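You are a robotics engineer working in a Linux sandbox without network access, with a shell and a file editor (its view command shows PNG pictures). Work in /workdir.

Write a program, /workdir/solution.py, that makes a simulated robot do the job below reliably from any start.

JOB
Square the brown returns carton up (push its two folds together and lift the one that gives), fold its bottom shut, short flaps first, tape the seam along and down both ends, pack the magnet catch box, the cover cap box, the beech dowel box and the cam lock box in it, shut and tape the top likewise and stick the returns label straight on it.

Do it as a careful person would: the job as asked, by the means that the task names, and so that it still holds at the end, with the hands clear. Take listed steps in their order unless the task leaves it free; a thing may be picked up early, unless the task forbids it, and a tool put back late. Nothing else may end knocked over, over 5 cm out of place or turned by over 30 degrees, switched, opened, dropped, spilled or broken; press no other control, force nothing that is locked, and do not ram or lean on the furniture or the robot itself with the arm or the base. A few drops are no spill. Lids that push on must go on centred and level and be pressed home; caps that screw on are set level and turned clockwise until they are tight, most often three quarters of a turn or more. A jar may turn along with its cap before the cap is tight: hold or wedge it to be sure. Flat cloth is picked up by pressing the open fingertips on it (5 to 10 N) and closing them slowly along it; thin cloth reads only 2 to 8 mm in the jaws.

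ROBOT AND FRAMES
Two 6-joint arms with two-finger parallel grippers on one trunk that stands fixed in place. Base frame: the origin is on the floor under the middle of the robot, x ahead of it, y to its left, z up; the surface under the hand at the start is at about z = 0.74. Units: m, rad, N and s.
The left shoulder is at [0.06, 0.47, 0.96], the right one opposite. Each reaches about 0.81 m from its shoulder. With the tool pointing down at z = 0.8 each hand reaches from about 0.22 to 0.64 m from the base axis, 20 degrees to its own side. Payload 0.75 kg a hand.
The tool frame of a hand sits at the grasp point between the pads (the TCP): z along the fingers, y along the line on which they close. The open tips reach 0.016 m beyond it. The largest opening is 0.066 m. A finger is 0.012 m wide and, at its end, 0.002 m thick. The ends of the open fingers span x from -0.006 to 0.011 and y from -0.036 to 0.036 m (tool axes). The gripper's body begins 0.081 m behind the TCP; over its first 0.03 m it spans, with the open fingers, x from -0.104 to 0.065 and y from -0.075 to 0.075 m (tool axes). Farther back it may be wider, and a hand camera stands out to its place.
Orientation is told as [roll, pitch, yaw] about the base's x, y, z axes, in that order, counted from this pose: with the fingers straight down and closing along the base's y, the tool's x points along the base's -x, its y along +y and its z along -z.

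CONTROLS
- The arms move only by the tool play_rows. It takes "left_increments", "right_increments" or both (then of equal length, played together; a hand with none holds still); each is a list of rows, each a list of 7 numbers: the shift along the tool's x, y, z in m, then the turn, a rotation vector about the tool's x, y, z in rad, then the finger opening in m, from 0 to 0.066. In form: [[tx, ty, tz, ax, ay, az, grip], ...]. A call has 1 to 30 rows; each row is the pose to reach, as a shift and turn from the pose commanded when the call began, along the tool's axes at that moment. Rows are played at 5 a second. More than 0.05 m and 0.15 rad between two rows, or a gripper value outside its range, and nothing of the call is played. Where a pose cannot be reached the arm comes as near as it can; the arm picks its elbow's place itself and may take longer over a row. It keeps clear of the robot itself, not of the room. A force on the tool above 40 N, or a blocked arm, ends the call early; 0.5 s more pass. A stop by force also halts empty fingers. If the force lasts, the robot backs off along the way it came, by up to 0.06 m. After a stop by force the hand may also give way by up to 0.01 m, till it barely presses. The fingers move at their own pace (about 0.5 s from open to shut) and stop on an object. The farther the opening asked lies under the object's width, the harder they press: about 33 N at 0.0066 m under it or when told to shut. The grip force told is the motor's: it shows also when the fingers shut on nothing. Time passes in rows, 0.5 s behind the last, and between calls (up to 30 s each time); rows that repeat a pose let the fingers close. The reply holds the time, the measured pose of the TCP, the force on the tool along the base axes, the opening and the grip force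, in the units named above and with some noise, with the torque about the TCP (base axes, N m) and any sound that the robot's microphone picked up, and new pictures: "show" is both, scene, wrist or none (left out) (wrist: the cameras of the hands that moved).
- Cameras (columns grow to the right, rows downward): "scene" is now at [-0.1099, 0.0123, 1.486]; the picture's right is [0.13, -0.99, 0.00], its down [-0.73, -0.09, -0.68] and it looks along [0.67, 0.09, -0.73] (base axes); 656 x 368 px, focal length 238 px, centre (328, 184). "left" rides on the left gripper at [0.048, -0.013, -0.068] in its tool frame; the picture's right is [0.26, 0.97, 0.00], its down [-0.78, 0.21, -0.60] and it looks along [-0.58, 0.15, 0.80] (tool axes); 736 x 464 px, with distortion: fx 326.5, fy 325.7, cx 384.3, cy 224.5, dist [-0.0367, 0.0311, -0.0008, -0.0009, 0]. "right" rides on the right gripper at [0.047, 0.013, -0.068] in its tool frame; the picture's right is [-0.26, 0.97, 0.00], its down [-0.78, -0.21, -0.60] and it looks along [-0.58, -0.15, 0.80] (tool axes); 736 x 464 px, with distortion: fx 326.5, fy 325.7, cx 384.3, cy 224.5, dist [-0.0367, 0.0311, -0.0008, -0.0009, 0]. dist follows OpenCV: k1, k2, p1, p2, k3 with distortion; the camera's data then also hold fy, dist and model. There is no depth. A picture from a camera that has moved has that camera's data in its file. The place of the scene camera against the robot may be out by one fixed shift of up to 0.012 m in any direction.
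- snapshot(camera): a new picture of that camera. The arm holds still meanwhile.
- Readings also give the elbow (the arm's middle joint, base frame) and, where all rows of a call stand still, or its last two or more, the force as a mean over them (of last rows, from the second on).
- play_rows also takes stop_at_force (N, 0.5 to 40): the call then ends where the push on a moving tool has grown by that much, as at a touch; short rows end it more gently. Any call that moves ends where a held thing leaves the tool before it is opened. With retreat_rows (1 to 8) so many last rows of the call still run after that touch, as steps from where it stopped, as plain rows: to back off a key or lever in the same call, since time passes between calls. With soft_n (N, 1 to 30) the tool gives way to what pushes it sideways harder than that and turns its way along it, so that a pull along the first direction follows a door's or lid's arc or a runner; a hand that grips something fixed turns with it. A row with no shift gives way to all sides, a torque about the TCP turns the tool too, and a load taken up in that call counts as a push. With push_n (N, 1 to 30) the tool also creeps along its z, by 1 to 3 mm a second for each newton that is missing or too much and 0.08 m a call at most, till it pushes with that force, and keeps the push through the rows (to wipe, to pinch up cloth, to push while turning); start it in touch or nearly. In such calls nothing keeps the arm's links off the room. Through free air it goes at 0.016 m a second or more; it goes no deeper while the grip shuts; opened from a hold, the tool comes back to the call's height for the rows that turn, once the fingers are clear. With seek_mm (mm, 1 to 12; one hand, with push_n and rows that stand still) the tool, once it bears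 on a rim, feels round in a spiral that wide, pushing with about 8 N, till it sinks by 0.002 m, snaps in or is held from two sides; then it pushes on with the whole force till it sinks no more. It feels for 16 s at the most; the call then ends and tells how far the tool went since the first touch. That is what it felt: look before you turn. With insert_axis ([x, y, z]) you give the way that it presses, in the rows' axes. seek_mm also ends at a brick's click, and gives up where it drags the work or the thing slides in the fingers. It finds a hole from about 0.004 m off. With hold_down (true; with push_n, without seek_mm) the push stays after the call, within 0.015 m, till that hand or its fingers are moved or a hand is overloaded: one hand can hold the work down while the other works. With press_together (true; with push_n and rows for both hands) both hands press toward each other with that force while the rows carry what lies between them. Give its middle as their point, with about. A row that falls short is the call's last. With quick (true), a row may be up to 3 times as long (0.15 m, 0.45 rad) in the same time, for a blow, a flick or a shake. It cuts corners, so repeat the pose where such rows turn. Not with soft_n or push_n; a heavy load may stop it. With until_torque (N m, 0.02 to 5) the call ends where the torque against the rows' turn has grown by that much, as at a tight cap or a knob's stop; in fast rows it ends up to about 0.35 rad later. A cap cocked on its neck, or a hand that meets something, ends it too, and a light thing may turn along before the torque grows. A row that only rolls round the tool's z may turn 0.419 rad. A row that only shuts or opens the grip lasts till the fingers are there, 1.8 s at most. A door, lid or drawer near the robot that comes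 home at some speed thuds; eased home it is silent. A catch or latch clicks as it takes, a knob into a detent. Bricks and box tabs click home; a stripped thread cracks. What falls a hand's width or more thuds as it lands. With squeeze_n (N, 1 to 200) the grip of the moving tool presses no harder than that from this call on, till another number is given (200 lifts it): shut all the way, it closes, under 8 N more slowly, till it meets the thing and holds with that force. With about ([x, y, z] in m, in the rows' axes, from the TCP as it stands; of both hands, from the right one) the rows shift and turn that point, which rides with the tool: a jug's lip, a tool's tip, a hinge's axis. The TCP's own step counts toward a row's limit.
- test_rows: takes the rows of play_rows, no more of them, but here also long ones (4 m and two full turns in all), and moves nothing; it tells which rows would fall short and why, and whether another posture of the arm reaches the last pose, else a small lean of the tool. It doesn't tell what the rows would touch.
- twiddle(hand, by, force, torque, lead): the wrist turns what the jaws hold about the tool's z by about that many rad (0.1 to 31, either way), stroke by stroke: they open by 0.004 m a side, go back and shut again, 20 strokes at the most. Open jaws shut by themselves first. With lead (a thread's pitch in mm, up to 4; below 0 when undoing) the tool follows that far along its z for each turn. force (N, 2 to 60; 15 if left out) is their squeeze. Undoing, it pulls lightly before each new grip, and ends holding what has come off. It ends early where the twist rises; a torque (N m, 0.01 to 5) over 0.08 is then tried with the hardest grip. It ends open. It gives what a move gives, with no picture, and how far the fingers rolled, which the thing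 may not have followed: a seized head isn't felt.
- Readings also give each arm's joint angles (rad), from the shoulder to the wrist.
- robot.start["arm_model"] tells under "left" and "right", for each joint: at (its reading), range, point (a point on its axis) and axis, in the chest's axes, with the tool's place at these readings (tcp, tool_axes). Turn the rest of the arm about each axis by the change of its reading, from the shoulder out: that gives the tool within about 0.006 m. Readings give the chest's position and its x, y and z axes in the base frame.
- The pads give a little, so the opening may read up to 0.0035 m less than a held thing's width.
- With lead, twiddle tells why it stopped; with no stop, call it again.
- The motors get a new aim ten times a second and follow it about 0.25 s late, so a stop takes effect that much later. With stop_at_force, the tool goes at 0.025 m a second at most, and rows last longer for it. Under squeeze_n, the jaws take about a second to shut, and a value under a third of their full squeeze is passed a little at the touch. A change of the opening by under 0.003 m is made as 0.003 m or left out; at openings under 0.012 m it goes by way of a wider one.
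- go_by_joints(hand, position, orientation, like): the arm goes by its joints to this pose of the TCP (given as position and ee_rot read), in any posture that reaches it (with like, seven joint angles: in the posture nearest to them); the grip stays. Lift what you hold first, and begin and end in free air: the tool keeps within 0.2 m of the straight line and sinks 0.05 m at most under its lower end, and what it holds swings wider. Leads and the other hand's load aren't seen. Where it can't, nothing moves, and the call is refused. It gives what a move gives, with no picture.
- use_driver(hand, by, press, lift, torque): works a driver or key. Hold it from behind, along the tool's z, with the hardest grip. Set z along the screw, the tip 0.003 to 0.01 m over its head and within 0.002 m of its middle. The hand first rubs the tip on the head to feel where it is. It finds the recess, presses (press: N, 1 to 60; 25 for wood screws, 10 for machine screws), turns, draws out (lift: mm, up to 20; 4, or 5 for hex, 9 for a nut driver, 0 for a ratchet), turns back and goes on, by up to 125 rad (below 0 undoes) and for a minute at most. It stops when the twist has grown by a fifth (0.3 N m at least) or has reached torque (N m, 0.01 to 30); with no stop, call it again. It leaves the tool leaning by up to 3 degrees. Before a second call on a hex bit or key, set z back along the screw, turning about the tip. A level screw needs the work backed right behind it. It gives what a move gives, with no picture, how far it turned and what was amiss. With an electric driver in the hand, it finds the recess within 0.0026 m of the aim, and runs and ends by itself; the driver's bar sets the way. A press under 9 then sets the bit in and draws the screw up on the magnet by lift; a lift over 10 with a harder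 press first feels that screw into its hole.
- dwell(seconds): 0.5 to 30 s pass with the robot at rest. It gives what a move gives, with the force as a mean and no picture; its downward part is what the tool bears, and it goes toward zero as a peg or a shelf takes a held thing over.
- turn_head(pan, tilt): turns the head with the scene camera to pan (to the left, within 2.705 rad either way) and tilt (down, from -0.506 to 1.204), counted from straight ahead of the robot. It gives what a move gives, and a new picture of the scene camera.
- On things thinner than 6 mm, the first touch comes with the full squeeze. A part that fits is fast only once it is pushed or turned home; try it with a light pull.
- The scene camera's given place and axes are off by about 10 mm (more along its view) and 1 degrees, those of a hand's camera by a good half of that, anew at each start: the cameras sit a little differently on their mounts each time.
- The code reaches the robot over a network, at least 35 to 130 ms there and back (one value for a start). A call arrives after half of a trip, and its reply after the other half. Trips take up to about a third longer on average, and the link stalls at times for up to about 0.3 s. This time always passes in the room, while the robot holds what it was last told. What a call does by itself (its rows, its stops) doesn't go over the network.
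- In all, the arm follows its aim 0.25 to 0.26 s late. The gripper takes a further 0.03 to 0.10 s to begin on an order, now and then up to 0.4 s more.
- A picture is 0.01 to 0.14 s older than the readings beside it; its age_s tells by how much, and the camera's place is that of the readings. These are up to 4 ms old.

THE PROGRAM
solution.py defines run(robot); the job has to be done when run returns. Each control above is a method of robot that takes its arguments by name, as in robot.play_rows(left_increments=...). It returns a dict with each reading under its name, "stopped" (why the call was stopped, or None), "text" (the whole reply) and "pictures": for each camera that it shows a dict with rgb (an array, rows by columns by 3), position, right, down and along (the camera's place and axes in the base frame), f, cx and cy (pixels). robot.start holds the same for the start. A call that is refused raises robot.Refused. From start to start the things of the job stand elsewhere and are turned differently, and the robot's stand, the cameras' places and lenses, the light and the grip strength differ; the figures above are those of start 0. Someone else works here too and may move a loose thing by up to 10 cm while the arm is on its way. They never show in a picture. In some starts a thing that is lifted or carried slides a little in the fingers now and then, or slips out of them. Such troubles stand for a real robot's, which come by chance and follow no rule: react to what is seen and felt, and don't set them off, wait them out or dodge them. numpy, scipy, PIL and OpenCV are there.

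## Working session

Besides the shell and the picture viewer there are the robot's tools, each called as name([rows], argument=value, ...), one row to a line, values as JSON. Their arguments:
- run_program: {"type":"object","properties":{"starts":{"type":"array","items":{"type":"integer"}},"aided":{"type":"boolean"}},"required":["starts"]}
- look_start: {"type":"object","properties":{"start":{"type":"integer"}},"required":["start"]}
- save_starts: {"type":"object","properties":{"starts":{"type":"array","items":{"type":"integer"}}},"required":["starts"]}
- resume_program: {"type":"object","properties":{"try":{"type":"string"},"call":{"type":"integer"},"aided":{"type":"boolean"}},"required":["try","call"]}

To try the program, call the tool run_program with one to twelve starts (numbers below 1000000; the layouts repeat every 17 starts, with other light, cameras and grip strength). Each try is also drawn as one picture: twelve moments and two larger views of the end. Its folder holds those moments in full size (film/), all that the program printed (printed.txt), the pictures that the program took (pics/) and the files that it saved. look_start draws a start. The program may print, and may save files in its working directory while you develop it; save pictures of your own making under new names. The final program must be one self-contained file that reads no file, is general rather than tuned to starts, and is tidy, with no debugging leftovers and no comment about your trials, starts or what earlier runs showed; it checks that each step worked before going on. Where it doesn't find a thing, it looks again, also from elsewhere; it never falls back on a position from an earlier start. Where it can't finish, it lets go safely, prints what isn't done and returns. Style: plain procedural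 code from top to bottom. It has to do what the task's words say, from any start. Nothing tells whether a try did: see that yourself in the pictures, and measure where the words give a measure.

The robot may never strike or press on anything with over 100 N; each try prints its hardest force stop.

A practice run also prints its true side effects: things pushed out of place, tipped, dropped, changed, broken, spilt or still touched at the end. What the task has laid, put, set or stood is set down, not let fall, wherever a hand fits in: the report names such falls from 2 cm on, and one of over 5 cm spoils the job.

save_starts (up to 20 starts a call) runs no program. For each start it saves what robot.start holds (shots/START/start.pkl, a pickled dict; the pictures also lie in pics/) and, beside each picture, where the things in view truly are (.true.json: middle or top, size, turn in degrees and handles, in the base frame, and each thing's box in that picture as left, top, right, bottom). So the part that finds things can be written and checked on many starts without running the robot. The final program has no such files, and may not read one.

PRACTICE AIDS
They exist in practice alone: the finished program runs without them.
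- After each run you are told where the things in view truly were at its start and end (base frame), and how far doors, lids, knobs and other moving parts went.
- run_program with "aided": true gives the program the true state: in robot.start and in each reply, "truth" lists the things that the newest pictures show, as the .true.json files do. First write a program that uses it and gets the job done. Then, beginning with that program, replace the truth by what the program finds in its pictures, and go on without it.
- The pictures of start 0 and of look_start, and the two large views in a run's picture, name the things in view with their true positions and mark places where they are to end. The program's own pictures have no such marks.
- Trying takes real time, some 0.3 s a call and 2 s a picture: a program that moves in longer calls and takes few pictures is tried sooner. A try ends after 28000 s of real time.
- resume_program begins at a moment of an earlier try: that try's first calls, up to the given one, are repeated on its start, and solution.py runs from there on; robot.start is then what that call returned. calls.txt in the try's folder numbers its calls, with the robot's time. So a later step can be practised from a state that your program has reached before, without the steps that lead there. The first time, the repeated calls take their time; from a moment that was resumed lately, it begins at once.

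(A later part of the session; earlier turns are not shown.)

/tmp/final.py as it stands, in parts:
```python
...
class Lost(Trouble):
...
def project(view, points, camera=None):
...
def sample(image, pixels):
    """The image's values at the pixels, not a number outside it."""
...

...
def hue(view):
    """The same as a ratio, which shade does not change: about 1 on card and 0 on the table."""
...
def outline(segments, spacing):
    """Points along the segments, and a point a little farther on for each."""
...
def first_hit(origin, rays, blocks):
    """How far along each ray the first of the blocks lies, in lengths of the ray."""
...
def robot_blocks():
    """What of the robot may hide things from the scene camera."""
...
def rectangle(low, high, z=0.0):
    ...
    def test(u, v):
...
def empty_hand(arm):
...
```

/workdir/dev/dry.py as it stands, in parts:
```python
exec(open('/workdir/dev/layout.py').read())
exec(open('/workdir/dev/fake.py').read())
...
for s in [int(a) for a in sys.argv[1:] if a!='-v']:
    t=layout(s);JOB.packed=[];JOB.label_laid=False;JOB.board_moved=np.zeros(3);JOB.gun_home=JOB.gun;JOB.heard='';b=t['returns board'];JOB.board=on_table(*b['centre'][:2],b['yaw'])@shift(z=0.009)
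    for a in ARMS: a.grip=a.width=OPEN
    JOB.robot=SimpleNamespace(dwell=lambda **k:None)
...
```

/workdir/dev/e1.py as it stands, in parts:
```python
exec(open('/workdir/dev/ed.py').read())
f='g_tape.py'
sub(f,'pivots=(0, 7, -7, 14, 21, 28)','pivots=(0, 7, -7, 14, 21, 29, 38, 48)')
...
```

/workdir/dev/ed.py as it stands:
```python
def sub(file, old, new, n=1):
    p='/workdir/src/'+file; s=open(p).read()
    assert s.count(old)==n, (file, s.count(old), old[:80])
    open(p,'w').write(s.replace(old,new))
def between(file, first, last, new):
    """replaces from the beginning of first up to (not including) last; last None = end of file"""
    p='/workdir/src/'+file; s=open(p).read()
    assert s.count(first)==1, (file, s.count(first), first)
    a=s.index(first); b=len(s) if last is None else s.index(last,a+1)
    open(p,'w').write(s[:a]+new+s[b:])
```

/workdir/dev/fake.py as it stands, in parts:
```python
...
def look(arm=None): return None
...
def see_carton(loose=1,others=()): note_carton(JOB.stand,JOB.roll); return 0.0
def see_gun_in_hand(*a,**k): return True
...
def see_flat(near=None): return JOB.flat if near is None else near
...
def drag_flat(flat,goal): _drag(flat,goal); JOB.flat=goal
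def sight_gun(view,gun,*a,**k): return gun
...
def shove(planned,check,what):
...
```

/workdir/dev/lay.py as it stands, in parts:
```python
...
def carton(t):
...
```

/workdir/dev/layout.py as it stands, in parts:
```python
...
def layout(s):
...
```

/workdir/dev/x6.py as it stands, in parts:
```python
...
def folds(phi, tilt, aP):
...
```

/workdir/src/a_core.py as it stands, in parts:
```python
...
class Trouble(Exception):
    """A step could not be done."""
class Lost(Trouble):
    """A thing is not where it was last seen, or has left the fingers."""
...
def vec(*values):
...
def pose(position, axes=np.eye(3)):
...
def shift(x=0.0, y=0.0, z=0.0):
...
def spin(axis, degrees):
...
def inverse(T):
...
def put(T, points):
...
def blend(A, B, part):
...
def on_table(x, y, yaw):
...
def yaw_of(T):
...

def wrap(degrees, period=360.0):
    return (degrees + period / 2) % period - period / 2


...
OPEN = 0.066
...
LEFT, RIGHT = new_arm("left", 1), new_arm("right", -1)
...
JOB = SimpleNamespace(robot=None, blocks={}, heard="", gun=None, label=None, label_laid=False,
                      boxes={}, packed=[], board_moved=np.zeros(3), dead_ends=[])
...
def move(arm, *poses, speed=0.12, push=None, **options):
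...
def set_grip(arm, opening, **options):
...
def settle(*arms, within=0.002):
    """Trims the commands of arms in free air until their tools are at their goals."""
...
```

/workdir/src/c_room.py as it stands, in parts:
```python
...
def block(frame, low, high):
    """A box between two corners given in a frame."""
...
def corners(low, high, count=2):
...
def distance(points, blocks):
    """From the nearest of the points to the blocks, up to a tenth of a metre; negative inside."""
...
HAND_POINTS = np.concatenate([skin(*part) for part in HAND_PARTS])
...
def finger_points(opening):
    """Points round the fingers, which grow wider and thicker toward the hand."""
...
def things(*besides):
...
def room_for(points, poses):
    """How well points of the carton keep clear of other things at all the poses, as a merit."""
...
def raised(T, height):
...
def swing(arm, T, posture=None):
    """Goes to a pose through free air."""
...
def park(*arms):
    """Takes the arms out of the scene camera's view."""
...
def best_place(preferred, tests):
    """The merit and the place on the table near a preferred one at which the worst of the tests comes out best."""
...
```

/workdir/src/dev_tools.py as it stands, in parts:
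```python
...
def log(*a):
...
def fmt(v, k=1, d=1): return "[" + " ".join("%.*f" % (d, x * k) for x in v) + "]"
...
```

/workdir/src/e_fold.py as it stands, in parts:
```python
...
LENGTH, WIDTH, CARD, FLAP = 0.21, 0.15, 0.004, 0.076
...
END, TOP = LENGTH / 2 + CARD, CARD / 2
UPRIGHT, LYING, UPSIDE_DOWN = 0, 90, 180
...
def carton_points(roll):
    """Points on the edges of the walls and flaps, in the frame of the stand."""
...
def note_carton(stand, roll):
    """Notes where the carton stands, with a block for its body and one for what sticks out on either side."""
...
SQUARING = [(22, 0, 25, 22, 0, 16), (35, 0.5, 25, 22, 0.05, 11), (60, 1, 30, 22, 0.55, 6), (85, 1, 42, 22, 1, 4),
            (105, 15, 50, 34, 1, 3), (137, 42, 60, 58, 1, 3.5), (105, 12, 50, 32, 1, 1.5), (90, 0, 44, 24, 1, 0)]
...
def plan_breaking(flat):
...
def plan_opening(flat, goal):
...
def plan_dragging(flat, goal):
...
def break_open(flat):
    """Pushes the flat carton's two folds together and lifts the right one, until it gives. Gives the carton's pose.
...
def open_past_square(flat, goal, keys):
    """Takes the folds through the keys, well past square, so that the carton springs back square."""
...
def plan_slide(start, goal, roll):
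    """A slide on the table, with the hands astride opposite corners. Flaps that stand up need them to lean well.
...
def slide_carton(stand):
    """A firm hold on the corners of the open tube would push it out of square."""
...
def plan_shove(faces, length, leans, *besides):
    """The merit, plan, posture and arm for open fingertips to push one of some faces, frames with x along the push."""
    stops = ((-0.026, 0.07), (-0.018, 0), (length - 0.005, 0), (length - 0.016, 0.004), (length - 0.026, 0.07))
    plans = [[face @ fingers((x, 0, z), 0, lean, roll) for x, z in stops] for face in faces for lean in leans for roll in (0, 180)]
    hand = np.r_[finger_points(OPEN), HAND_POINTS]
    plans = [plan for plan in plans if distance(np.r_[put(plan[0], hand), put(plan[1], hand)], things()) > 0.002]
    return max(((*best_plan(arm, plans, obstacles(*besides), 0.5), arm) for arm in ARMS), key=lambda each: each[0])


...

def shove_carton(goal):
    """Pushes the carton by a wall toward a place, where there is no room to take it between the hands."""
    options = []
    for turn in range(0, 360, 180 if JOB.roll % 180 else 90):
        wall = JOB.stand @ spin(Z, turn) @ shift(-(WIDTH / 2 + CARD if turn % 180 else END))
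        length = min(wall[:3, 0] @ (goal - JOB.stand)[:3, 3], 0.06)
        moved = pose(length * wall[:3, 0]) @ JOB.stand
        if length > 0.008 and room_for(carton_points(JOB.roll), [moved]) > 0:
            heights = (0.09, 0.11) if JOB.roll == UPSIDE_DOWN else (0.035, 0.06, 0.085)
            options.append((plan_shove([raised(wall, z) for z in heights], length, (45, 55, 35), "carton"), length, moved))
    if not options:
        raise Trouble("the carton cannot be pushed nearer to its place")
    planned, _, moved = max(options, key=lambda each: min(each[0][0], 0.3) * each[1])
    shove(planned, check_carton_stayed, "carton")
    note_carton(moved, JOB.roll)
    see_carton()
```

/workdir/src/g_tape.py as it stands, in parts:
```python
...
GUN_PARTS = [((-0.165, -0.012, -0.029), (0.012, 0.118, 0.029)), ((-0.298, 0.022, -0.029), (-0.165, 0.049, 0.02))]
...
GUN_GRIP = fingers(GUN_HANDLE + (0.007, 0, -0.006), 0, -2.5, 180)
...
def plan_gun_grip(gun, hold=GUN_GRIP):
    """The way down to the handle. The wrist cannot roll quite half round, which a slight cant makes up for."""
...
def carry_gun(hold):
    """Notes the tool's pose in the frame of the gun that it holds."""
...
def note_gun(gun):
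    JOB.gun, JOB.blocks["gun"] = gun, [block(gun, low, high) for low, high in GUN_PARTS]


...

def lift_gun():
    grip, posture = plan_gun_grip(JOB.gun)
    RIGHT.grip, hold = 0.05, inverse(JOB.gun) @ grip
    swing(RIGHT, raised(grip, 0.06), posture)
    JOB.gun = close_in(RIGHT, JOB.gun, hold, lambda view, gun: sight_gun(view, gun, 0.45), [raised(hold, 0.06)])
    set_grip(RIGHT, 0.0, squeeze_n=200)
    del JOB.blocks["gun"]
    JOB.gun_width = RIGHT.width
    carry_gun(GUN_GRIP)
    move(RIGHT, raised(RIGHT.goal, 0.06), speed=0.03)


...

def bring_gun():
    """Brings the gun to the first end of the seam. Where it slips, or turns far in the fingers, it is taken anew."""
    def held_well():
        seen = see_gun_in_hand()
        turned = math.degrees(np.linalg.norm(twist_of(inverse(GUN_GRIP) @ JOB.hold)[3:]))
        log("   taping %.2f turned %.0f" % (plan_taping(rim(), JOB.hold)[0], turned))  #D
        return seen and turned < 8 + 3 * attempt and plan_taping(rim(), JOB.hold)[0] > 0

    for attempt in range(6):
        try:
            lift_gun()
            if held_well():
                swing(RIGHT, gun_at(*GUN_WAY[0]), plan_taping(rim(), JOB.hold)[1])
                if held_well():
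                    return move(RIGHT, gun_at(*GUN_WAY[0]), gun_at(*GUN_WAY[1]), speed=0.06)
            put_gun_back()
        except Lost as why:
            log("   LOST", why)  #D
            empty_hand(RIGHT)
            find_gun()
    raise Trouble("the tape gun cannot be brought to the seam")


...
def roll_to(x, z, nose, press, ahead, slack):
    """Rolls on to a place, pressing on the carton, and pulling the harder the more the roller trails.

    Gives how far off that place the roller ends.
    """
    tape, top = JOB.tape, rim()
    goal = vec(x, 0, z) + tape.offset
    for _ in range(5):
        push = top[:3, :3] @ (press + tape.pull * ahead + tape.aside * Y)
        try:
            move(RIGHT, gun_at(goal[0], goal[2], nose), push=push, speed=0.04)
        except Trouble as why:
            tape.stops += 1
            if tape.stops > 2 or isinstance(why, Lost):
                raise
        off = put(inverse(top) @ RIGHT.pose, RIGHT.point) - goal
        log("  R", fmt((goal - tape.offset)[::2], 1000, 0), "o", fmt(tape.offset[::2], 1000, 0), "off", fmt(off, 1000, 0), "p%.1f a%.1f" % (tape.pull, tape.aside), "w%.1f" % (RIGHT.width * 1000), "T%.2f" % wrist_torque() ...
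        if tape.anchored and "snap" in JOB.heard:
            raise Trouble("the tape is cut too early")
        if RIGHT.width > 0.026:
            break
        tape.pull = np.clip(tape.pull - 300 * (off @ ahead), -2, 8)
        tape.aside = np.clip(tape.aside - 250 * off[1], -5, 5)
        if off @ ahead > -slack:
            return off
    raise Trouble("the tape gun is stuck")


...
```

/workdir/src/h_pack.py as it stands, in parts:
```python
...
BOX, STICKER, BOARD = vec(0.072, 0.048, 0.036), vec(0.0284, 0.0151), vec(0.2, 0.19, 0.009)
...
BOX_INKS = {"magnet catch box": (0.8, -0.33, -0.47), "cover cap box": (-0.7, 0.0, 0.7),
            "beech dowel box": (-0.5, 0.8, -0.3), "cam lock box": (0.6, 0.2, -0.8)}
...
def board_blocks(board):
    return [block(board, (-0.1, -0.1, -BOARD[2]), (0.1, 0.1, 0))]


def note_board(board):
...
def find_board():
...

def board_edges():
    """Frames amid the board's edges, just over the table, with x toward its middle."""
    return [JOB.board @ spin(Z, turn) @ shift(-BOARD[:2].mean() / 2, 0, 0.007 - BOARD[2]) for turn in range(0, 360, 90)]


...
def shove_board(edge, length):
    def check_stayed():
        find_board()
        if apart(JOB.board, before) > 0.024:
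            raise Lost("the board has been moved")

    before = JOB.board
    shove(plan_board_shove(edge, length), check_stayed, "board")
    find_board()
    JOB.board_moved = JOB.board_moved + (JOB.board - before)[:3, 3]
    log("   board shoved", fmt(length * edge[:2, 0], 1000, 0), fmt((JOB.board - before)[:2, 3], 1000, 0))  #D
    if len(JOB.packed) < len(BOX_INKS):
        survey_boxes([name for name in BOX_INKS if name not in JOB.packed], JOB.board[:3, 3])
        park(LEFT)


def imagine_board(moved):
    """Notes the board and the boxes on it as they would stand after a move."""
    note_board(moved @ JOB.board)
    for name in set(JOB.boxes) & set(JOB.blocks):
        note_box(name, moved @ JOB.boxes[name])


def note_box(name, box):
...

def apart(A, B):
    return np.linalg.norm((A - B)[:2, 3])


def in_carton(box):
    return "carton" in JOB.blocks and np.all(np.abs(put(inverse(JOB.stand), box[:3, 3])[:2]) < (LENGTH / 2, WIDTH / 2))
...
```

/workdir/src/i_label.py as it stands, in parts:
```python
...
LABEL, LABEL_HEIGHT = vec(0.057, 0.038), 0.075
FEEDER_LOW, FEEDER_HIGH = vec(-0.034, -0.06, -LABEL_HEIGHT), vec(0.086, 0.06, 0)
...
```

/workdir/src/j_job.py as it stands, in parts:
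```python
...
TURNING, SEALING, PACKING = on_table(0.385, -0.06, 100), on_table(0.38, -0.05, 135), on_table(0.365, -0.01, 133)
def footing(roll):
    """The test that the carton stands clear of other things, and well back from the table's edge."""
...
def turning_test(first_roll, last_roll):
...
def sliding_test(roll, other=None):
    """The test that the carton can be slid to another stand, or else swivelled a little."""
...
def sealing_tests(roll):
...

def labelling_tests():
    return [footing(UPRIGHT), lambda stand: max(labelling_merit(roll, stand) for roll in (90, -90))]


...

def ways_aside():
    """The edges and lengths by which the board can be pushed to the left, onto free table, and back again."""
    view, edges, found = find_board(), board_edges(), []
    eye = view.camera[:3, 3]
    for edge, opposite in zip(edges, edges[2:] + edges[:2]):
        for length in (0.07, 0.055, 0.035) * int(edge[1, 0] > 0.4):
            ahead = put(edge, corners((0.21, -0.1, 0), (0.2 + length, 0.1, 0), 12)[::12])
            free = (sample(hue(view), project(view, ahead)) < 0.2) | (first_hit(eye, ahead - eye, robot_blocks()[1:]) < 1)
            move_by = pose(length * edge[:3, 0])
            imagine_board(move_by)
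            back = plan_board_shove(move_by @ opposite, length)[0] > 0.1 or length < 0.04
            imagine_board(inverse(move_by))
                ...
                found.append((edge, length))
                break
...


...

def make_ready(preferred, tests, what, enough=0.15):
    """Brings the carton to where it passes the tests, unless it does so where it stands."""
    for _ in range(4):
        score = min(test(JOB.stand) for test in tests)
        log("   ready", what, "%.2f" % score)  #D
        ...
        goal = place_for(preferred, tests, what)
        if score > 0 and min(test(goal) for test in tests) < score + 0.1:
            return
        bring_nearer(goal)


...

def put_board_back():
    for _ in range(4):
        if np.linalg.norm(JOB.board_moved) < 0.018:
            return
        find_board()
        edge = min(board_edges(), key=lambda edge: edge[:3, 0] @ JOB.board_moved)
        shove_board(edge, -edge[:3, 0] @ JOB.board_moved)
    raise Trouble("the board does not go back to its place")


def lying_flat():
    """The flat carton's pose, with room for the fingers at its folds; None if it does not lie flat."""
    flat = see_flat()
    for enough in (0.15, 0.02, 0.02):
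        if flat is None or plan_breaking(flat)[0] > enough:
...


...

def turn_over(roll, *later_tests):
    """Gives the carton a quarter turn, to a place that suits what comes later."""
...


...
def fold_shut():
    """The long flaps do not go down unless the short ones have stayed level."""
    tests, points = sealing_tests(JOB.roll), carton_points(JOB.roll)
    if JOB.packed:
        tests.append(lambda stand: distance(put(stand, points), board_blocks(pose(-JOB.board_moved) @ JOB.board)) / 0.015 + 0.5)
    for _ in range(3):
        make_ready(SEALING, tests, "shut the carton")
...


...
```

View /workdir/dev/v.png

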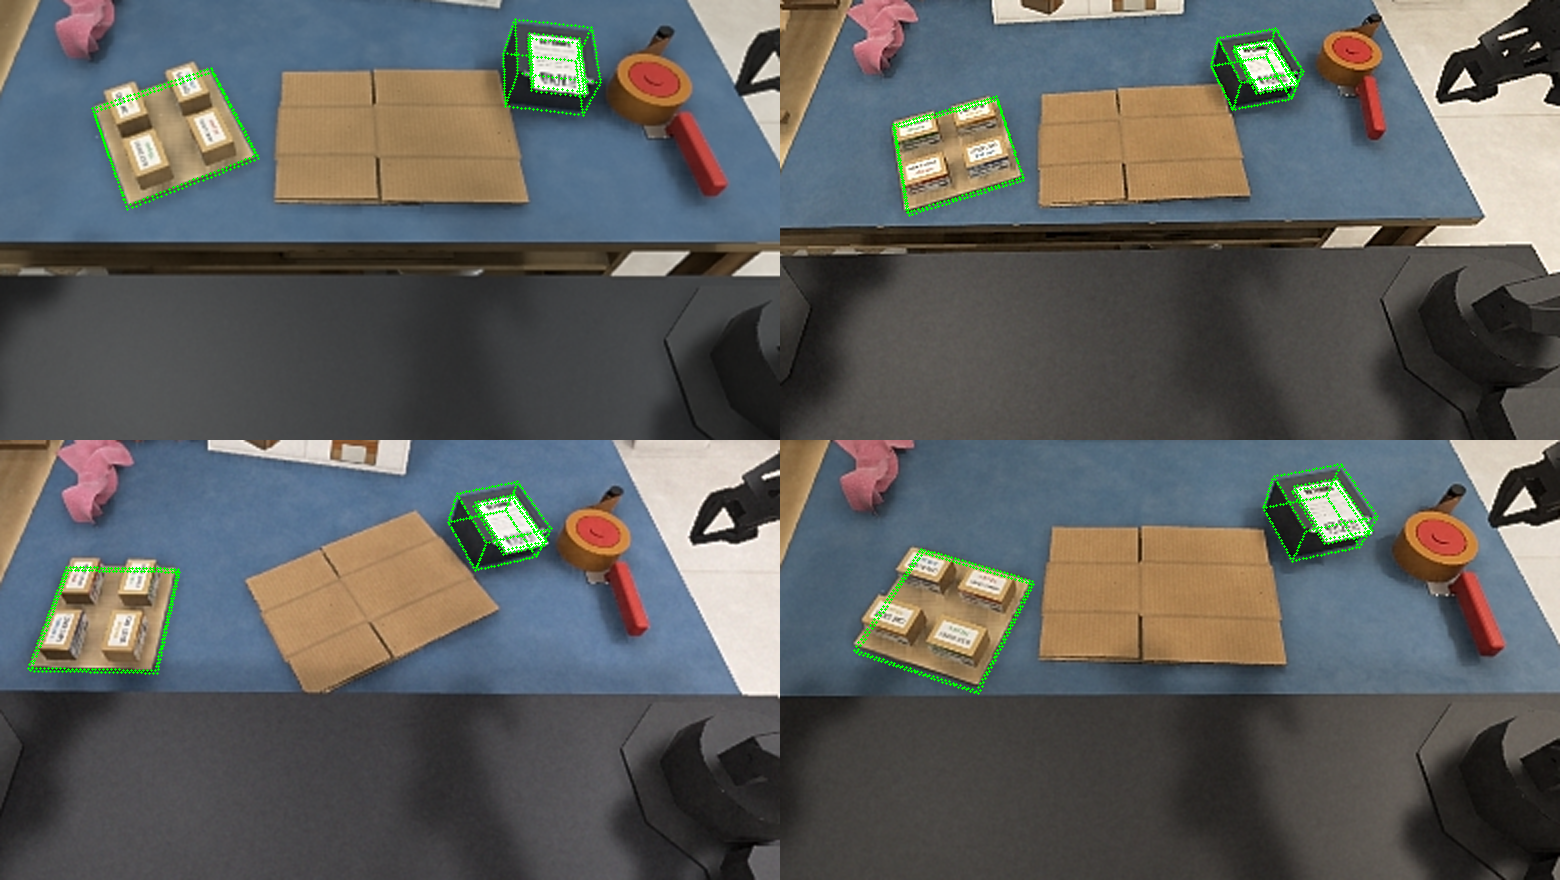

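```bash
cd /workdir; sed -n 1,40p src/i_label.py; grep -n "FLAT_POINTS" src/*.py dev/*.py | cut -c1-150; grep -n "JOB.edge" src/*.py | cut -c1-170
```

```text
# ---------------------------------------------------------------- the label

# The label's frame lies at its middle, with x from the end that hangs over the feeder's edge to the other end.
LABEL, LABEL_HEIGHT = vec(0.057, 0.038), 0.075
FEEDER_LOW, FEEDER_HIGH = vec(-0.034, -0.06, -LABEL_HEIGHT), vec(0.086, 0.06, 0)


def spot_label(view, centre, half):
    """Likely poses of the label, to a centimetre, by its white paper on the dark feeder."""
    light, bright, found = whiteness(view), cv2.GaussianBlur(view.rgb, (0, 0), 0.7).max(axis=-1), []
    for level in np.percentile(light, 99) * vec(0.4, 0.55, 0.7):
        parts = [((light > level) & (light > 0.72 * bright), within(LABEL - 0.003)), (light < level, within(LABEL + 0.002, 0.012)),
                 (bright < level, lambda u, v: within(LABEL + 0.002, 0.016)(u, v) & (u > -0.02))]
        found = max(found, spot(view, parts, centre, half, TABLE + LABEL_HEIGHT, 0.003, range(-75, 76, 3), 3),
                    key=lambda each: each[0][0] if each else 0)
    log("    label spot", [round(float(f[0]), 2) for f in found])  #D
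    return [label for score, label in found if score > 0.75]


def sight_label(view, label, sizes=(0.01, 0.01, 0.002, 0.003, 0.003, 0.1), least=0.6):
    found, share = fit_rigid(view, whiteness(view), label, rectangle(-LABEL, LABEL), sizes, 0.006, 20)
    log("    label", fmt(twist_of(inverse(label) @ found), 1000), "%.2f" % share)  #D
    return found if share > least else None


def find_label():
    JOB.label = find(RIGHT, "label", spot_label, sight_label, 0 * X, JOB.label)
    JOB.blocks["feeder"] = [block(JOB.label, FEEDER_LOW, FEEDER_HIGH), block(JOB.label, (*-LABEL, -0.01), (*LABEL, 0))]


# The fingertips pinch the label this far from its middle. Held so, it hangs down from them at about this angle.
PINCH, DROOP = vec(0.013 - LABEL[0], 0, 0), 41


def pinch(label, roll, height=0.0):
    """The hand at the end of a label that lies with its far edge where it belongs, the end lifted by a height."""
    span = LABEL[0] - PINCH[0]
    return label @ fingers(PINCH + (span - math.sqrt(span ** 2 - height ** 2), 0, height), 0, 62, roll)
src/e_fold.py:141:FLAT_POINTS = outline(rectangle((-0.127, -0.255), (0.127, 0.105), 0.005), 0.012)[0]
src/e_fold.py:171:    if seen is None or np.abs(put(seen, FLAT_POINTS) - put(flat, FLAT_POINTS)).max() > 0.006:
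src/j_job.py:146:        tests = [lambda goal: room_for(FLAT_POINTS, [goal]) + 0.5, lambda goal: plan_breaking(goal)[0],
dev/u5.py:14:    print(dx,dy,t,'room %.2f'%room_for(FLAT_POINTS,[g]),'break %.2f'%plan_breaking(g)[0],'drag %.2f'%plan_dragging(f,g)[0])
src/b_see.py:252:    JOB.edge = first_row(hue(view) < 0.2, 0.35, 0.2)
src/b_see.py:254:    log("   edge", JOB.edge, "card", card)  #D
src/j_job.py:11:    return lambda stand: min(room_for(points, [stand]), (stand[0, 3] - JOB.edge - 0.065) / 0.025)
src/j_job.py:57:            if free.mean() > 0.85 and ahead[:, 0].min() > JOB.edge and back and plan_board_shove(edge, length)[0] > 0.05:
```

```bash
cd /workdir; grep -E "^==|PLACE|ready|TROUBLE|shove|places|   carton r| A " runs/090_start141/log.txt | sed -n '/square_up/,$p' | cut -c1-150 | head -70
```

```text
== square_up call 75 t=155 real 208
   PLACE get at the carton's folds 0.50 (0.351 -0.071 13)
   places draw the flat carton clear 0.74
   PLACE get at the carton's folds 0.50 (0.358 -0.037 9)
   places draw the flat carton clear 0.81
   PLACE get at the carton's folds 0.50 (0.361 -0.034 9)
   places draw the flat carton clear 1.0
   PLACE open the carton 0.50 (0.378 -0.012 101)
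   places get at the carton's folds -0.29
   TROUBLE the arms find no way to get at the carton's folds
   PLACE get at the carton's folds 0.50 (0.361 -0.033 7)
   places draw the flat carton clear 1.0
   PLACE get at the carton's folds 0.49 (0.347 -0.050 13)
   places draw the flat carton clear 1.0
   PLACE get at the carton's folds 0.50 (0.344 -0.041 10)
   places draw the flat carton clear 1.0
   PLACE open the carton 0.50 (0.372 -0.014 101)
   places get at the carton's folds 0.18
   A 35 [0.9 -4.2 4.0] [3.4 -2.9 3.0] F [0 3 -6] [2 -13 1] w46.4
   A 60 [0.8 -5.2 4.3] [2.3 -2.1 3.7] F [5 -3 -8] [-7 -12 8] w45.5
   A 85 [3.2 -6.4 9.0] [-2.6 3.9 2.4] F [2 -1 1] [-8 -7 6] w44.8
   A 105 [1.6 -1.7 1.5] [0.1 0.1 3.0] F [4 -2 -6] [7 2 1] w45.4
   A 137 [2.1 5.1 -6.4] [4.4 -5.5 0.8] F [-3 12 -6] [3 -9 6] w45.4
   A 105 [1.7 -1.5 4.1] [-0.8 1.5 0.9] F [-2 0 2] [-7 -6 0] w44.9
   A 90 [1.3 -1.1 4.3] [0.2 1.0 3.3] F [-8 11 12] [-8 -6 0] w44.9
    carton r90 (0.374 -0.076 103.2) skew -0.4 flaps [0 -1 0 -1] share 0.87 ERR [4.4 3.6] -0.1 skew 0.3
== turn_upside_down call 292 t=413 real 573
   ready turn the carton -0.16
   PLACE turn the carton 0.50 (0.370 -0.040 93)
   shove right carton 0.6
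    carton r90 (0.374 -0.076 103.1) skew -0.3 flaps [0 -2 1 -1] share 0.87 ERR [4.3 3.3] -0.2 skew 0.3
    carton r90 (0.365 -0.040 103.4) skew -0.2 flaps [0 -2 1 -1] share 0.86 ERR [4.0 3.9] -0.2 skew 0.4
   ready turn the carton -0.10
   PLACE turn the carton 0.50 (0.370 -0.040 93)
   TROUBLE the carton cannot be pushed nearer to its place
    carton r90 (0.365 -0.040 103.3) skew -0.2 flaps [0 -2 1 -1] share 0.86 ERR [4.0 4.0] -0.2 skew 0.4
   ready turn the carton -0.10
   PLACE turn the carton 0.50 (0.370 -0.040 93)
   TROUBLE the carton cannot be pushed nearer to its place
    carton r90 (0.365 -0.040 103.3) skew -0.2 flaps [0 -2 1 -1] share 0.86 ERR [3.9 3.9] -0.2 skew 0.4
   ready turn the carton -0.10
   PLACE turn the carton 0.50 (0.370 -0.040 93)
   TROUBLE the carton cannot be pushed nearer to its place
    carton r90 (0.365 -0.040 103.3) skew -0.2 flaps [0 -2 1 -1] share 0.86 ERR [4.0 4.0] -0.3 skew 0.4
   ready turn the carton -0.10
   PLACE turn the carton 0.50 (0.370 -0.040 93)
   TROUBLE the carton cannot be pushed nearer to its place
FAILED <run_path>.Trouble: the carton cannot be pushed nearer to its place ['line 2789, in persist', 'line 2687, in turn_upside_down', 'line 2681, in 
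```

```bash
cd /workdir; python3 - <<'E'
exec(open('/workdir/dev/ed.py').read())
# blocks reach below the table
sub('i_label.py','FEEDER_LOW, FEEDER_HIGH = vec(-0.034, -0.06, -LABEL_HEIGHT), vec(0.086, 0.06, 0)','FEEDER_LOW, FEEDER_HIGH = vec(-0.034, -0.06, -0.15), vec(0.086, 0.06, 0)')
sub('h_pack.py','(-0.1, -0.1, -BOARD[2]), (0.1, 0.1, 0))]','(-0.1, -0.1, -0.08), (0.1, 0.1, 0))]')
sub('g_tape.py','[block(gun, low, high) for low, high in GUN_PARTS]','[block(gun, low - 0.07 * Z, high) for low, high in GUN_PARTS]')
sub('e_fold.py','''FLAT_POINTS = outline(rectangle((-0.127, -0.255), (0.127, 0.105), 0.005), 0.012)[0]''','''# The flat carton's outline. It is sunk into the table, like the blocks of the things on it, so that an overlap counts in full.
FLAT_POINTS = outline(rectangle((-0.127, -0.255), (0.127, 0.105), -0.03), 0.012)[0]''')
sub('j_job.py','''        tests = [lambda goal: room_for(FLAT_POINTS, [goal]) + 0.5, lambda goal: plan_breaking(goal)[0],
                 lambda goal: plan_dragging(flat, goal)[0]]''','''        tests = [lambda goal: room_for(FLAT_POINTS, [goal]) + 0.15,
                 lambda goal: room_for(FLAT_POINTS, [blend(flat, goal, part) for part in (0.33, 0.67)]) + 0.6,
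                 lambda goal: plan_breaking(goal)[0], lambda goal: plan_dragging(flat, goal)[0]]''')
sub('j_job.py','for enough in (0.15, 0.02, 0.02):','for enough in (0.15, 0.05, 0.02, 0.02):')

between('e_fold.py','def shove_carton(goal):','@@END@@','') if False else None
s=open('src/e_fold.py').read()
s=s[:s.index('def shove_carton(goal):')]+'''def shove_carton(goal):
    """Pushes the carton by a wall to where it can be taken between the hands, or at least toward a place.

    Gives whether there was a way to do so.
    """
    best, heights = (0.0, None, None), (0.09, 0.11) if JOB.roll == UPSIDE_DOWN else (0.035, 0.06, 0.085)
    for turn in range(0, 360, 180 if JOB.roll % 180 else 90):
        wall = JOB.stand @ spin(Z, turn) @ shift(-(WIDTH / 2 + CARD if turn % 180 else END))
        for length in (0.015, 0.03, 0.045, 0.06, 0.08):
            moved = pose(length * wall[:3, 0]) @ JOB.stand
            if room_for(carton_points(JOB.roll), [moved]) <= 0 or moved[0, 3] < JOB.edge + 0.065:
                continue
            worth = np.clip(plan_slide(moved, goal, JOB.roll)[0], 0, 0.4) + apart(JOB.stand, goal) - apart(moved, goal)
            if worth > 0.008:
                planned = plan_shove([raised(wall, z) for z in heights], length, (45, 55, 35), "carton")
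                best = max(best, (min(planned[0], 0.3) * worth, planned, moved), key=lambda each: each[0])
    if best[0] > 0:
        shove(best[1], check_carton_stayed, "carton")
        note_carton(best[2], JOB.roll)
        see_carton()
    return best[0] > 0
'''
open('src/e_fold.py','w').write(s)
sub('h_pack.py','''def apart(A, B):
    return np.linalg.norm((A - B)[:2, 3])


''','')
sub('a_core.py','''def wrap(degrees''','''def apart(A, B):
    return np.linalg.norm((A - B)[:2, 3])


def wrap(degrees''')

# the board
between('h_pack.py','def board_edges():','    def check_stayed():','''def board_ways():
    """The four directions in which the board can be pushed."""
    return [(JOB.board @ spin(Z, turn))[:3, 0] for turn in range(0, 360, 90)]


def board_edge(push):
    """A frame amid the edge at which the board is given a push, just over the table, with x toward its middle."""
    way = max(board_ways(), key=lambda way: way @ push)
    return pose(JOB.board[:3, 3], np.column_stack([way, np.cross(Z, way), Z])) @ shift(-BOARD[:2].mean() / 2, 0, 0.007 - BOARD[2])


def plan_board_shove(push):
    return plan_shove([board_edge(push)], np.linalg.norm(push), (15, 8, 22, 0, -8, -16), "board", *BOX_INKS)


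def shove_board(push):
''')
sub('h_pack.py','shove(plan_board_shove(edge, length), check_stayed','shove(plan_board_shove(push), check_stayed')
sub('h_pack.py','fmt(length * edge[:2, 0], 1000, 0)','fmt(push[:2], 1000, 0)')
sub('h_pack.py','''def imagine_board(moved):
    """Notes the board and the boxes on it as they would stand after a move."""
    note_board(moved @ JOB.board)
    for name in set(JOB.boxes) & set(JOB.blocks):
        note_box(name, moved @ JOB.boxes[name])''','''def imagine_board(push):
    """Notes the board and the boxes on it as they would stand after a push."""
    note_board(pose(push) @ JOB.board)
    for name in set(JOB.boxes) & set(JOB.blocks):
        note_box(name, pose(push) @ JOB.boxes[name])''')
between('j_job.py','def ways_aside():','def make_ready(','''def ways_aside(view, most):
    """The lists of up to so many pushes by which the board can be moved to the left, onto free table, and back again."""
    eye, found = view.camera[:3, 3], []
    for way in board_ways():
        for length in (0.07, 0.055, 0.035) * int(way[1] > 0.4):
            push = length * way
            ahead = put(board_edge(push), corners((0.21, -0.1, 0), (0.2 + length, 0.1, 0), 12)[::12])
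            free = (sample(hue(view), project(view, ahead)) < 0.2) | (first_hit(eye, ahead - eye, robot_blocks()[1:]) < 1)
            if free.mean() > 0.85 and ahead[:, 0].min() > JOB.edge and plan_board_shove(push)[0] > 0.05:
                imagine_board(push)
                back = plan_board_shove(-push)[0] > 0.1
                further = ways_aside(view, most - 1) if back and most > 1 else []
                imagine_board(-push)
                if back or np.linalg.norm(JOB.board_moved + push) < 0.04 and most > 1:
                    found += [[push, *rest] for rest in [[], *further]]
                    break
    return sorted(found, key=len)


def place_for(preferred, tests, what):
    """The best place for the carton. The board is pushed aside for a while if that makes a poor place a good deal better."""
    score, place = best_place(preferred, tests)
    wanted, best = 0.28 - 2.5 * np.linalg.norm(JOB.board_moved), (score, [])
    for pushes in ways_aside(find_board(), 2) if score < wanted else []:
        if best[0] < 0.4 - 0.1 * len(pushes):
            imagine_board(sum(pushes))
            better = best_place(preferred, tests)[0]
            imagine_board(-sum(pushes))
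            log("   PLACE", what, "%.2f" % score, "aside", *(fmt(push[:2], 1000, 0) for push in pushes), "%.2f" % better)  #D
            best = max(best, (better - 0.1 * len(pushes), pushes), key=lambda each: each[0])
    if best[1]:
        for push in best[1]:
            shove_board(push)
        score, place = best_place(preferred, tests)
    log("   PLACE", what, "%.2f" % score, "" if place is None else "(%.3f %.3f %.0f)" % (*place[:2, 3], yaw_of(place)))  #D
    if place is None:
        raise Trouble(f"there is no room to {what}")
    return place


def bring_nearer(goal):
    """Slides the carton to a place, or part of the way. Gives whether there was a way to do so."""
    direct = plan_slide(JOB.stand, goal, JOB.roll)[0]
    if direct < 0.1:
        legs = [lambda stand: plan_slide(JOB.stand, stand, JOB.roll)[0], sliding_test(JOB.roll, goal)]
        score, halfway = best_place(blend(JOB.stand, goal, 0.5), [footing(JOB.roll)] + legs)
        if score > max(direct, 0):
            goal = halfway
        elif direct <= 0:
            return shove_carton(goal)
    slide_carton(goal)
    return True


''')
sub('j_job.py','''    for _ in range(4):
        score = min(test(JOB.stand) for test in tests)''','''    for _ in range(5):
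        score = min(test(JOB.stand) for test in tests)''')
sub('j_job.py','''        if score > 0 and min(test(goal) for test in tests) < score + 0.1:
            return
        bring_nearer(goal)''','''        if (score > 0 and min(test(goal) for test in tests) < score + 0.1) or not bring_nearer(goal):
            return''')
between('j_job.py','def put_board_back():','def lying_flat','''def put_board_back():
    for _ in range(6):
        if np.linalg.norm(JOB.board_moved) < 0.018:
            return
        find_board()
        pushes = [-part * (way @ JOB.board_moved) * way for way in board_ways() if way @ JOB.board_moved < -0.01 for part in (1, 0.5)]
        shove_board(max(pushes, key=lambda push: np.linalg.norm(push) * min(plan_board_shove(push)[0], 0.1)))
    raise Trouble("the board does not go back to its place")


''')
sub('j_job.py','''def labelling_tests():
    return [footing(UPRIGHT), lambda''','''def homecoming_test():
    """The test that the packed carton leaves room for the board to go back to its place."""
    points, home = carton_points(UPRIGHT), board_blocks(pose(-JOB.board_moved) @ JOB.board)
    return lambda stand: distance(put(stand, points), home) / 0.015 + 0.7


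def labelling_tests():
    return [footing(UPRIGHT), homecoming_test(), lambda''')
sub('j_job.py','''    tests, points = sealing_tests(JOB.roll), carton_points(JOB.roll)
    if JOB.packed:
        tests.append(lambda stand: distance(put(stand, points), board_blocks(pose(-JOB.board_moved) @ JOB.board)) / 0.015 + 0.5)
''','''    tests = sealing_tests(JOB.roll) + ([homecoming_test()] if JOB.packed else [])
''')

# the gun
between('g_tape.py','def lift_gun():','def bring_gun():','''def behind(grip, gun):
    """A little farther back along the handle, where the fingers come down and go up clear of the roll."""
    return pose(-0.01 * gun[:3, 0]) @ grip


def lift_gun():
    RIGHT.grip = 0.05
    for _ in range(3):
        (grip, posture), expected = plan_gun_grip(JOB.gun), JOB.gun
        swing(RIGHT, raised(behind(grip, expected), 0.06), posture)
        gun = sight_gun(look(RIGHT), expected, 0.45)
        if gun is None:
            raise Lost("the tape gun is no longer where it was seen")
        note_gun(gun)
        if abs(wrap(yaw_of(gun) - yaw_of(expected))) < 1.5:
            break
    grip = gun @ inverse(expected) @ grip
    move(RIGHT, raised(behind(grip, gun), 0.06), behind(grip, gun), speed=0.05)
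    move(RIGHT, grip, speed=0.025)
    settle(RIGHT)
    set_grip(RIGHT, 0.0, squeeze_n=200)
    del JOB.blocks["gun"]
    JOB.gun_width = RIGHT.width
    carry_gun(GUN_GRIP)
    move(RIGHT, raised(RIGHT.goal, 0.06), speed=0.03)


def put_gun_back():
    see_gun_in_hand()
    grip, posture = plan_gun_grip(JOB.gun_home, JOB.hold)
    gun = grip @ inverse(JOB.hold)
    swing(RIGHT, raised(grip, 0.06), posture)
    move(RIGHT, raised(grip, 0.03), grip, speed=0.04)
    empty_hand(RIGHT)
    move(RIGHT, grip)
    set_grip(RIGHT, 0.036)
    move(RIGHT, behind(grip, gun), speed=0.03)
    RIGHT.grip = 0.05
    move(RIGHT, raised(behind(grip, gun), 0.07))
    note_gun(shift(*gun[:2, 3], JOB.gun_home[2, 3]) @ spin(Z, yaw_of(gun)))
    park(RIGHT)


''')
E
sed -i "s/    if what=='board': imagine_board(.*/    if what=='board': imagine_board((planned[1][2]-planned[1][1])[:3,3]-0.013*unit((planned[1][2]-planned[1][1])[:3,3]))/" dev/fake.py
python3 - <<'E'
s=open('/workdir/dev/layout.py').read()
s=s.replace("JOB.board=on_table(*b['centre'][:2],b['yaw'])@shift(z=0.009)\n    c,yaw","note_board(on_table(*b['centre'][:2],b['yaw'])@shift(z=0.009))\n    c,yaw")
open('/workdir/dev/layout.py','w').write(s)
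E
grep -n "board_edges\|close_in(" src/*.py | cut -c1-120; grep -n -A3 "def between" dev/ed.py
(OMP_NUM_THREADS=1 python3 dev/dry.py 2 8 5 10 > dev/o1.txt 2>&1 &  OMP_NUM_THREADS=1 python3 dev/dry.py 4 11 1 7 > dev/o2.txt 2>&1; wait); tail -n 5 dev/o1.txt dev/o2.txt | cut -c1-200
```

```text
src/d_find.py:158:def close_in(arm, thing, hold, sight, stops):
src/h_pack.py:206:    close_in(LEFT, JOB.boxes[name], hold, lambda view, box: either(sight_box(view, box), box if just_s
src/i_label.py:71:    JOB.label = close_in(RIGHT, JOB.label, inverse(JOB.label) @ plan[1],
5:def between(file, first, last, new):
6-    """replaces from the beginning of first up to (not including) last; last None = end of file"""
7-    p='/workdir/src/'+file; s=open(p).read()
8-    assert s.count(first)==1, (file, s.count(first), first)
==> dev/o1.txt <==
2 ok t=1058 cpu 29
8 ok t=1125 cpu 59
5 ok t=1068 cpu 65
10 ok t=1121 cpu 88

==> dev/o2.txt <==
4 ok t=1172 cpu 40
11 ok t=1097 cpu 84
1 ok t=1106 cpu 38
7 ok t=1103 cpu 47
```

```bash
cd /workdir; for s in 2 8 5 10 4 11 1 7; do echo "-- $s"; grep -E "PLACE (get|pack|open)|board shoved|shove " dev/dry_$s.txt | cut -c1-100 | uniq | head -9; done
```

```text
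-- 2
   PLACE pack the carton 0.37 (0.365 -0.010 133)
   PLACE open the carton 0.35 (0.398 -0.123 98)
   PLACE pack the carton 0.37 (0.365 -0.010 133)
-- 8
   PLACE pack the carton -inf aside [49 50] 0.39
   shove left board 0.68
   board shoved [49 50] [49 50]
   PLACE pack the carton 0.39 (0.335 -0.030 119)
   PLACE open the carton 0.50 (0.375 -0.121 95)
   PLACE pack the carton 0.39 (0.335 -0.030 119)
   shove left board 1.0
   board shoved [-49 -50] [-49 -50]
-- 5
   PLACE pack the carton 0.49 (0.365 -0.010 133)
   PLACE get at the carton's folds 0.50 (0.365 0.085 20)
   PLACE open the carton 0.35 (0.379 -0.016 103)
   PLACE pack the carton 0.49 (0.365 -0.010 133)
-- 10
   PLACE pack the carton 0.42 (0.365 -0.010 133)
   PLACE get at the carton's folds 0.50 (0.494 0.095 13)
   PLACE open the carton 0.15 aside [16 68] 0.46
   shove left board 1.0
   board shoved [16 68] [16 68]
   PLACE open the carton 0.46 (0.418 0.006 101)
   PLACE pack the carton 0.43 (0.365 -0.010 133)
   shove left board 1.0
   board shoved [-16 -68] [-16 -68]
-- 4
   PLACE pack the carton 0.31 (0.350 -0.030 133)
   PLACE get at the carton's folds 0.50 (0.425 -0.027 -1)
   PLACE open the carton 0.15 aside [63 31] 0.35
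   PLACE open the carton 0.15 aside [-31 63] 0.50
   shove left board 0.55
   board shoved [-31 63] [-31 63]
   PLACE open the carton 0.50 (0.397 -0.070 90)
   PLACE pack the carton 0.50 (0.365 -0.010 133)
   shove left board 1.0
-- 11
   PLACE pack the carton 0.39 (0.335 -0.030 140)
   PLACE open the carton 0.15 aside [23 66] 0.46
   shove left board 1.0
   board shoved [23 66] [23 66]
   PLACE open the carton 0.46 (0.374 -0.050 96)
   PLACE pack the carton 0.50 (0.365 -0.010 133)
   shove left board 1.0
   board shoved [-23 -66] [-23 -66]
-- 1
   PLACE pack the carton 0.50 (0.365 -0.010 133)
   PLACE get at the carton's folds 0.50 (0.414 0.054 1)
   PLACE open the carton 0.35 (0.379 -0.026 90)
   PLACE pack the carton 0.50 (0.365 -0.010 133)
-- 7
   PLACE pack the carton 0.50 (0.365 -0.010 133)
   PLACE get at the carton's folds 0.48 (0.410 0.035 0)
   PLACE open the carton 0.35 (0.393 -0.031 90)
   PLACE pack the carton 0.50 (0.365 -0.010 133)
```

```bash
cd /workdir; sed -n 205,267p src/b_see.py
```

```text
        view = look()
        flat = spot_flat_carton(view)
        sight = None if flat is None else sight_flat_carton(view, flat, 8)
        if sight:
            return view, flat, sight
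        JOB.robot.dwell(seconds=1.0)
    raise Trouble("the flat carton is not to be seen")


def calibrate():
    """Finds the arms' and cameras' errors from views of the flat carton, and with them the carton's pose."""
    for _ in range(3):
        JOB.head_error = np.eye(4)
        before, flat, head_sight = find_flat_carton()
        middle, sights = put(flat, FLAT_MIDDLE), []
        for arm in ARMS:
            for ahead, aside, up, heading in CALIBRATION_EYES:
                eye = middle + vec(ahead, aside * arm.side, up)
                for _ in range(4):
                    room, posture = best_posture(arm, [aiming(arm, eye, middle, heading * arm.side)])
                    if room > 0.15:
                        swing(arm, tool_at(arm, posture), posture)
                        view = look(arm)
                        sight = sight_flat_carton(view, flat, 44)
                        sights += [(arm, view.q, sight)] if sight else []
                        break
                    eye[:2] += 0.05 * unit(arm.shoulder[:2] - eye[:2])
            park(arm)
        after = sight_flat_carton(look(), flat, 8)
        if not after or np.linalg.norm(put(inverse(after[0]), FLAT_MIDDLE) - put(inverse(head_sight[0]), FLAT_MIDDLE)) > 0.006:
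            continue
        carton, misfit = fit_errors(sights, head_sight, before.camera, flat)
        log("misfit", misfit.round(1))  #D
        sights = [sight for sight, size in zip(sights, misfit) if size < 8]
        if all(sum(sight[0] is arm for sight in sights) >= 5 for arm in ARMS):
            JOB.flat = fit_errors(sights, head_sight, before.camera, flat)[0] if len(sights) < len(misfit) else carton
            return
    raise Trouble("the cameras could not be calibrated on the flat carton")


def measure_table(view):
    """Notes how far ahead the table begins to show, and where the white instruction card stands on it."""
    def first_row(image, middle, share):
        rows, places = from_above(view, image.astype(np.float32), (middle, 0.0), (0.15, 0.35), TABLE, 0.005)
        return places[np.argmax(np.nan_to_num(rows).mean(axis=1) > share), 0, 0]

    light = whiteness(view)
    JOB.edge = first_row(hue(view) < 0.2, 0.35, 0.2)
    card = np.clip(first_row(light > 0.6 * np.percentile(light, 99), 0.8, 0.22) - 0.04, 0.67, 0.77)
    log("   edge", JOB.edge, "card", card)  #D
    JOB.blocks["card"] = [block(np.eye(4), (card, -0.35, 0.0), (1.1, 0.35, 1.05))]


def begin(robot):
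    JOB.robot, JOB.head_error = robot, np.eye(4)
    take(robot.start)
    for arm in ARMS:
        rest_where_it_is(arm)
        arm.mount = inverse(arm.pose) @ camera_pose(robot.start["pictures"][arm.name])
    take(robot.turn_head(pan=0.0, tilt=0.95))
    park(LEFT, RIGHT)
    measure_table(look())
```

```bash
cd /workdir; grep -n "JOB.flat\b" src/*.py dev/fake.py dev/dry.py | cut -c1-140; python3 - <<'E'
exec(open('/workdir/dev/ed.py').read())
sub('e_fold.py','''    hand = np.r_[finger_points(OPEN), HAND_POINTS]
    plans = [plan for plan in plans if distance(np.r_[put(plan[0], hand), put(plan[1], hand)], things()) > 0.002]''','''    hand, blocks = np.r_[finger_points(OPEN), HAND_POINTS], things()
    if JOB.flat is not None:
        blocks.append(block(JOB.flat, FLAT_POINTS.min(axis=0), FLAT_POINTS.max(axis=0) + 0.04 * Z))
    plans = [plan for plan in plans if distance(np.r_[put(plan[0], hand), put(plan[1], hand)], blocks) > 0.002]''')
between('j_job.py','def lying_flat():','def turn_over','''def clear_folds():
    """Finds the carton if it lies flat, and draws it to where there is room for the fingers at its folds."""
    for enough in (0.15, 0.05, 0.02, 0.02, -math.inf):
        JOB.flat = flat = see_flat()
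        if flat is None or plan_breaking(flat)[0] > enough:
            return
        tests = [lambda goal: room_for(FLAT_POINTS, [goal]) + 0.15,
                 lambda goal: room_for(FLAT_POINTS, [blend(flat, goal, part) for part in (0.33, 0.67)]) + 0.6,
                 lambda goal: plan_breaking(goal)[0], lambda goal: plan_dragging(flat, goal)[0]]
        goal = place_for(flat, tests, "get at the carton's folds")
        if not np.allclose(goal, flat):
            drag_flat(flat, goal)


def square_up():
    clear_folds()
    flat = JOB.flat
    if flat is not None:
        JOB.skew, JOB.flaps = 0.0, np.zeros((2, 4))
        JOB.blocks.pop("carton", None)
        tests = [footing(LYING), lambda stand: plan_opening(flat, stand @ spin(Z, -90))[0], turning_test(LYING, UPSIDE_DOWN)]
        goal = place_for(blend(flat @ spin(Z, 90), TURNING, 0.7), tests, "open the carton") @ spin(Z, -90)
        note_carton(flat @ spin(Z, 90), LYING)
        del JOB.blocks["carton"]
        open_past_square(break_open(flat), goal, SQUARING)
        JOB.flat = None
        park(LEFT, RIGHT)
    see_carton(others=[(LYING, skew) for skew in (-20, -40, -60)])
    if abs(JOB.skew) > 8:
        raise Trouble("the carton does not stay square")


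''')
E
(OMP_NUM_THREADS=1 python3 dev/dry.py 2 8 5 10 0 3 6 9 > dev/o1.txt 2>&1 &  OMP_NUM_THREADS=1 python3 dev/dry.py 4 11 12 13 14 15 16 > dev/o2.txt 2>&1; wait); cat dev/o1.txt dev/o2.txt | cut -c1-200
```

```text
src/b_see.py:240:            JOB.flat = fit_errors(sights, head_sight, before.camera, flat)[0] if len(sights) < len(misfit) else carton
dev/fake.py:22:def see_flat(near=None): return JOB.flat if near is None else near
dev/fake.py:24:def drag_flat(flat,goal): _drag(flat,goal); JOB.flat=goal
2 ok t=1058 cpu 30
8 ok t=1125 cpu 62
5 ok t=1068 cpu 73
10 ok t=1121 cpu 96
0 ok t=1068 cpu 36
3 ok t=1082 cpu 42
6 ok t=1074 cpu 12
9 ok t=1057 cpu 35
4 ok t=1172 cpu 41
11 ok t=1097 cpu 91
12 ok t=1107 cpu 176
13 ok t=1123 cpu 21
14 ok t=1094 cpu 16
15 ok t=1092 cpu 70
16 ok t=1069 cpu 22
```

```bash
cd /workdir; python3 dev/build.py && rm -rf src_bak_091 && cp -r src src_bak_091
```

```text
(no output)
```

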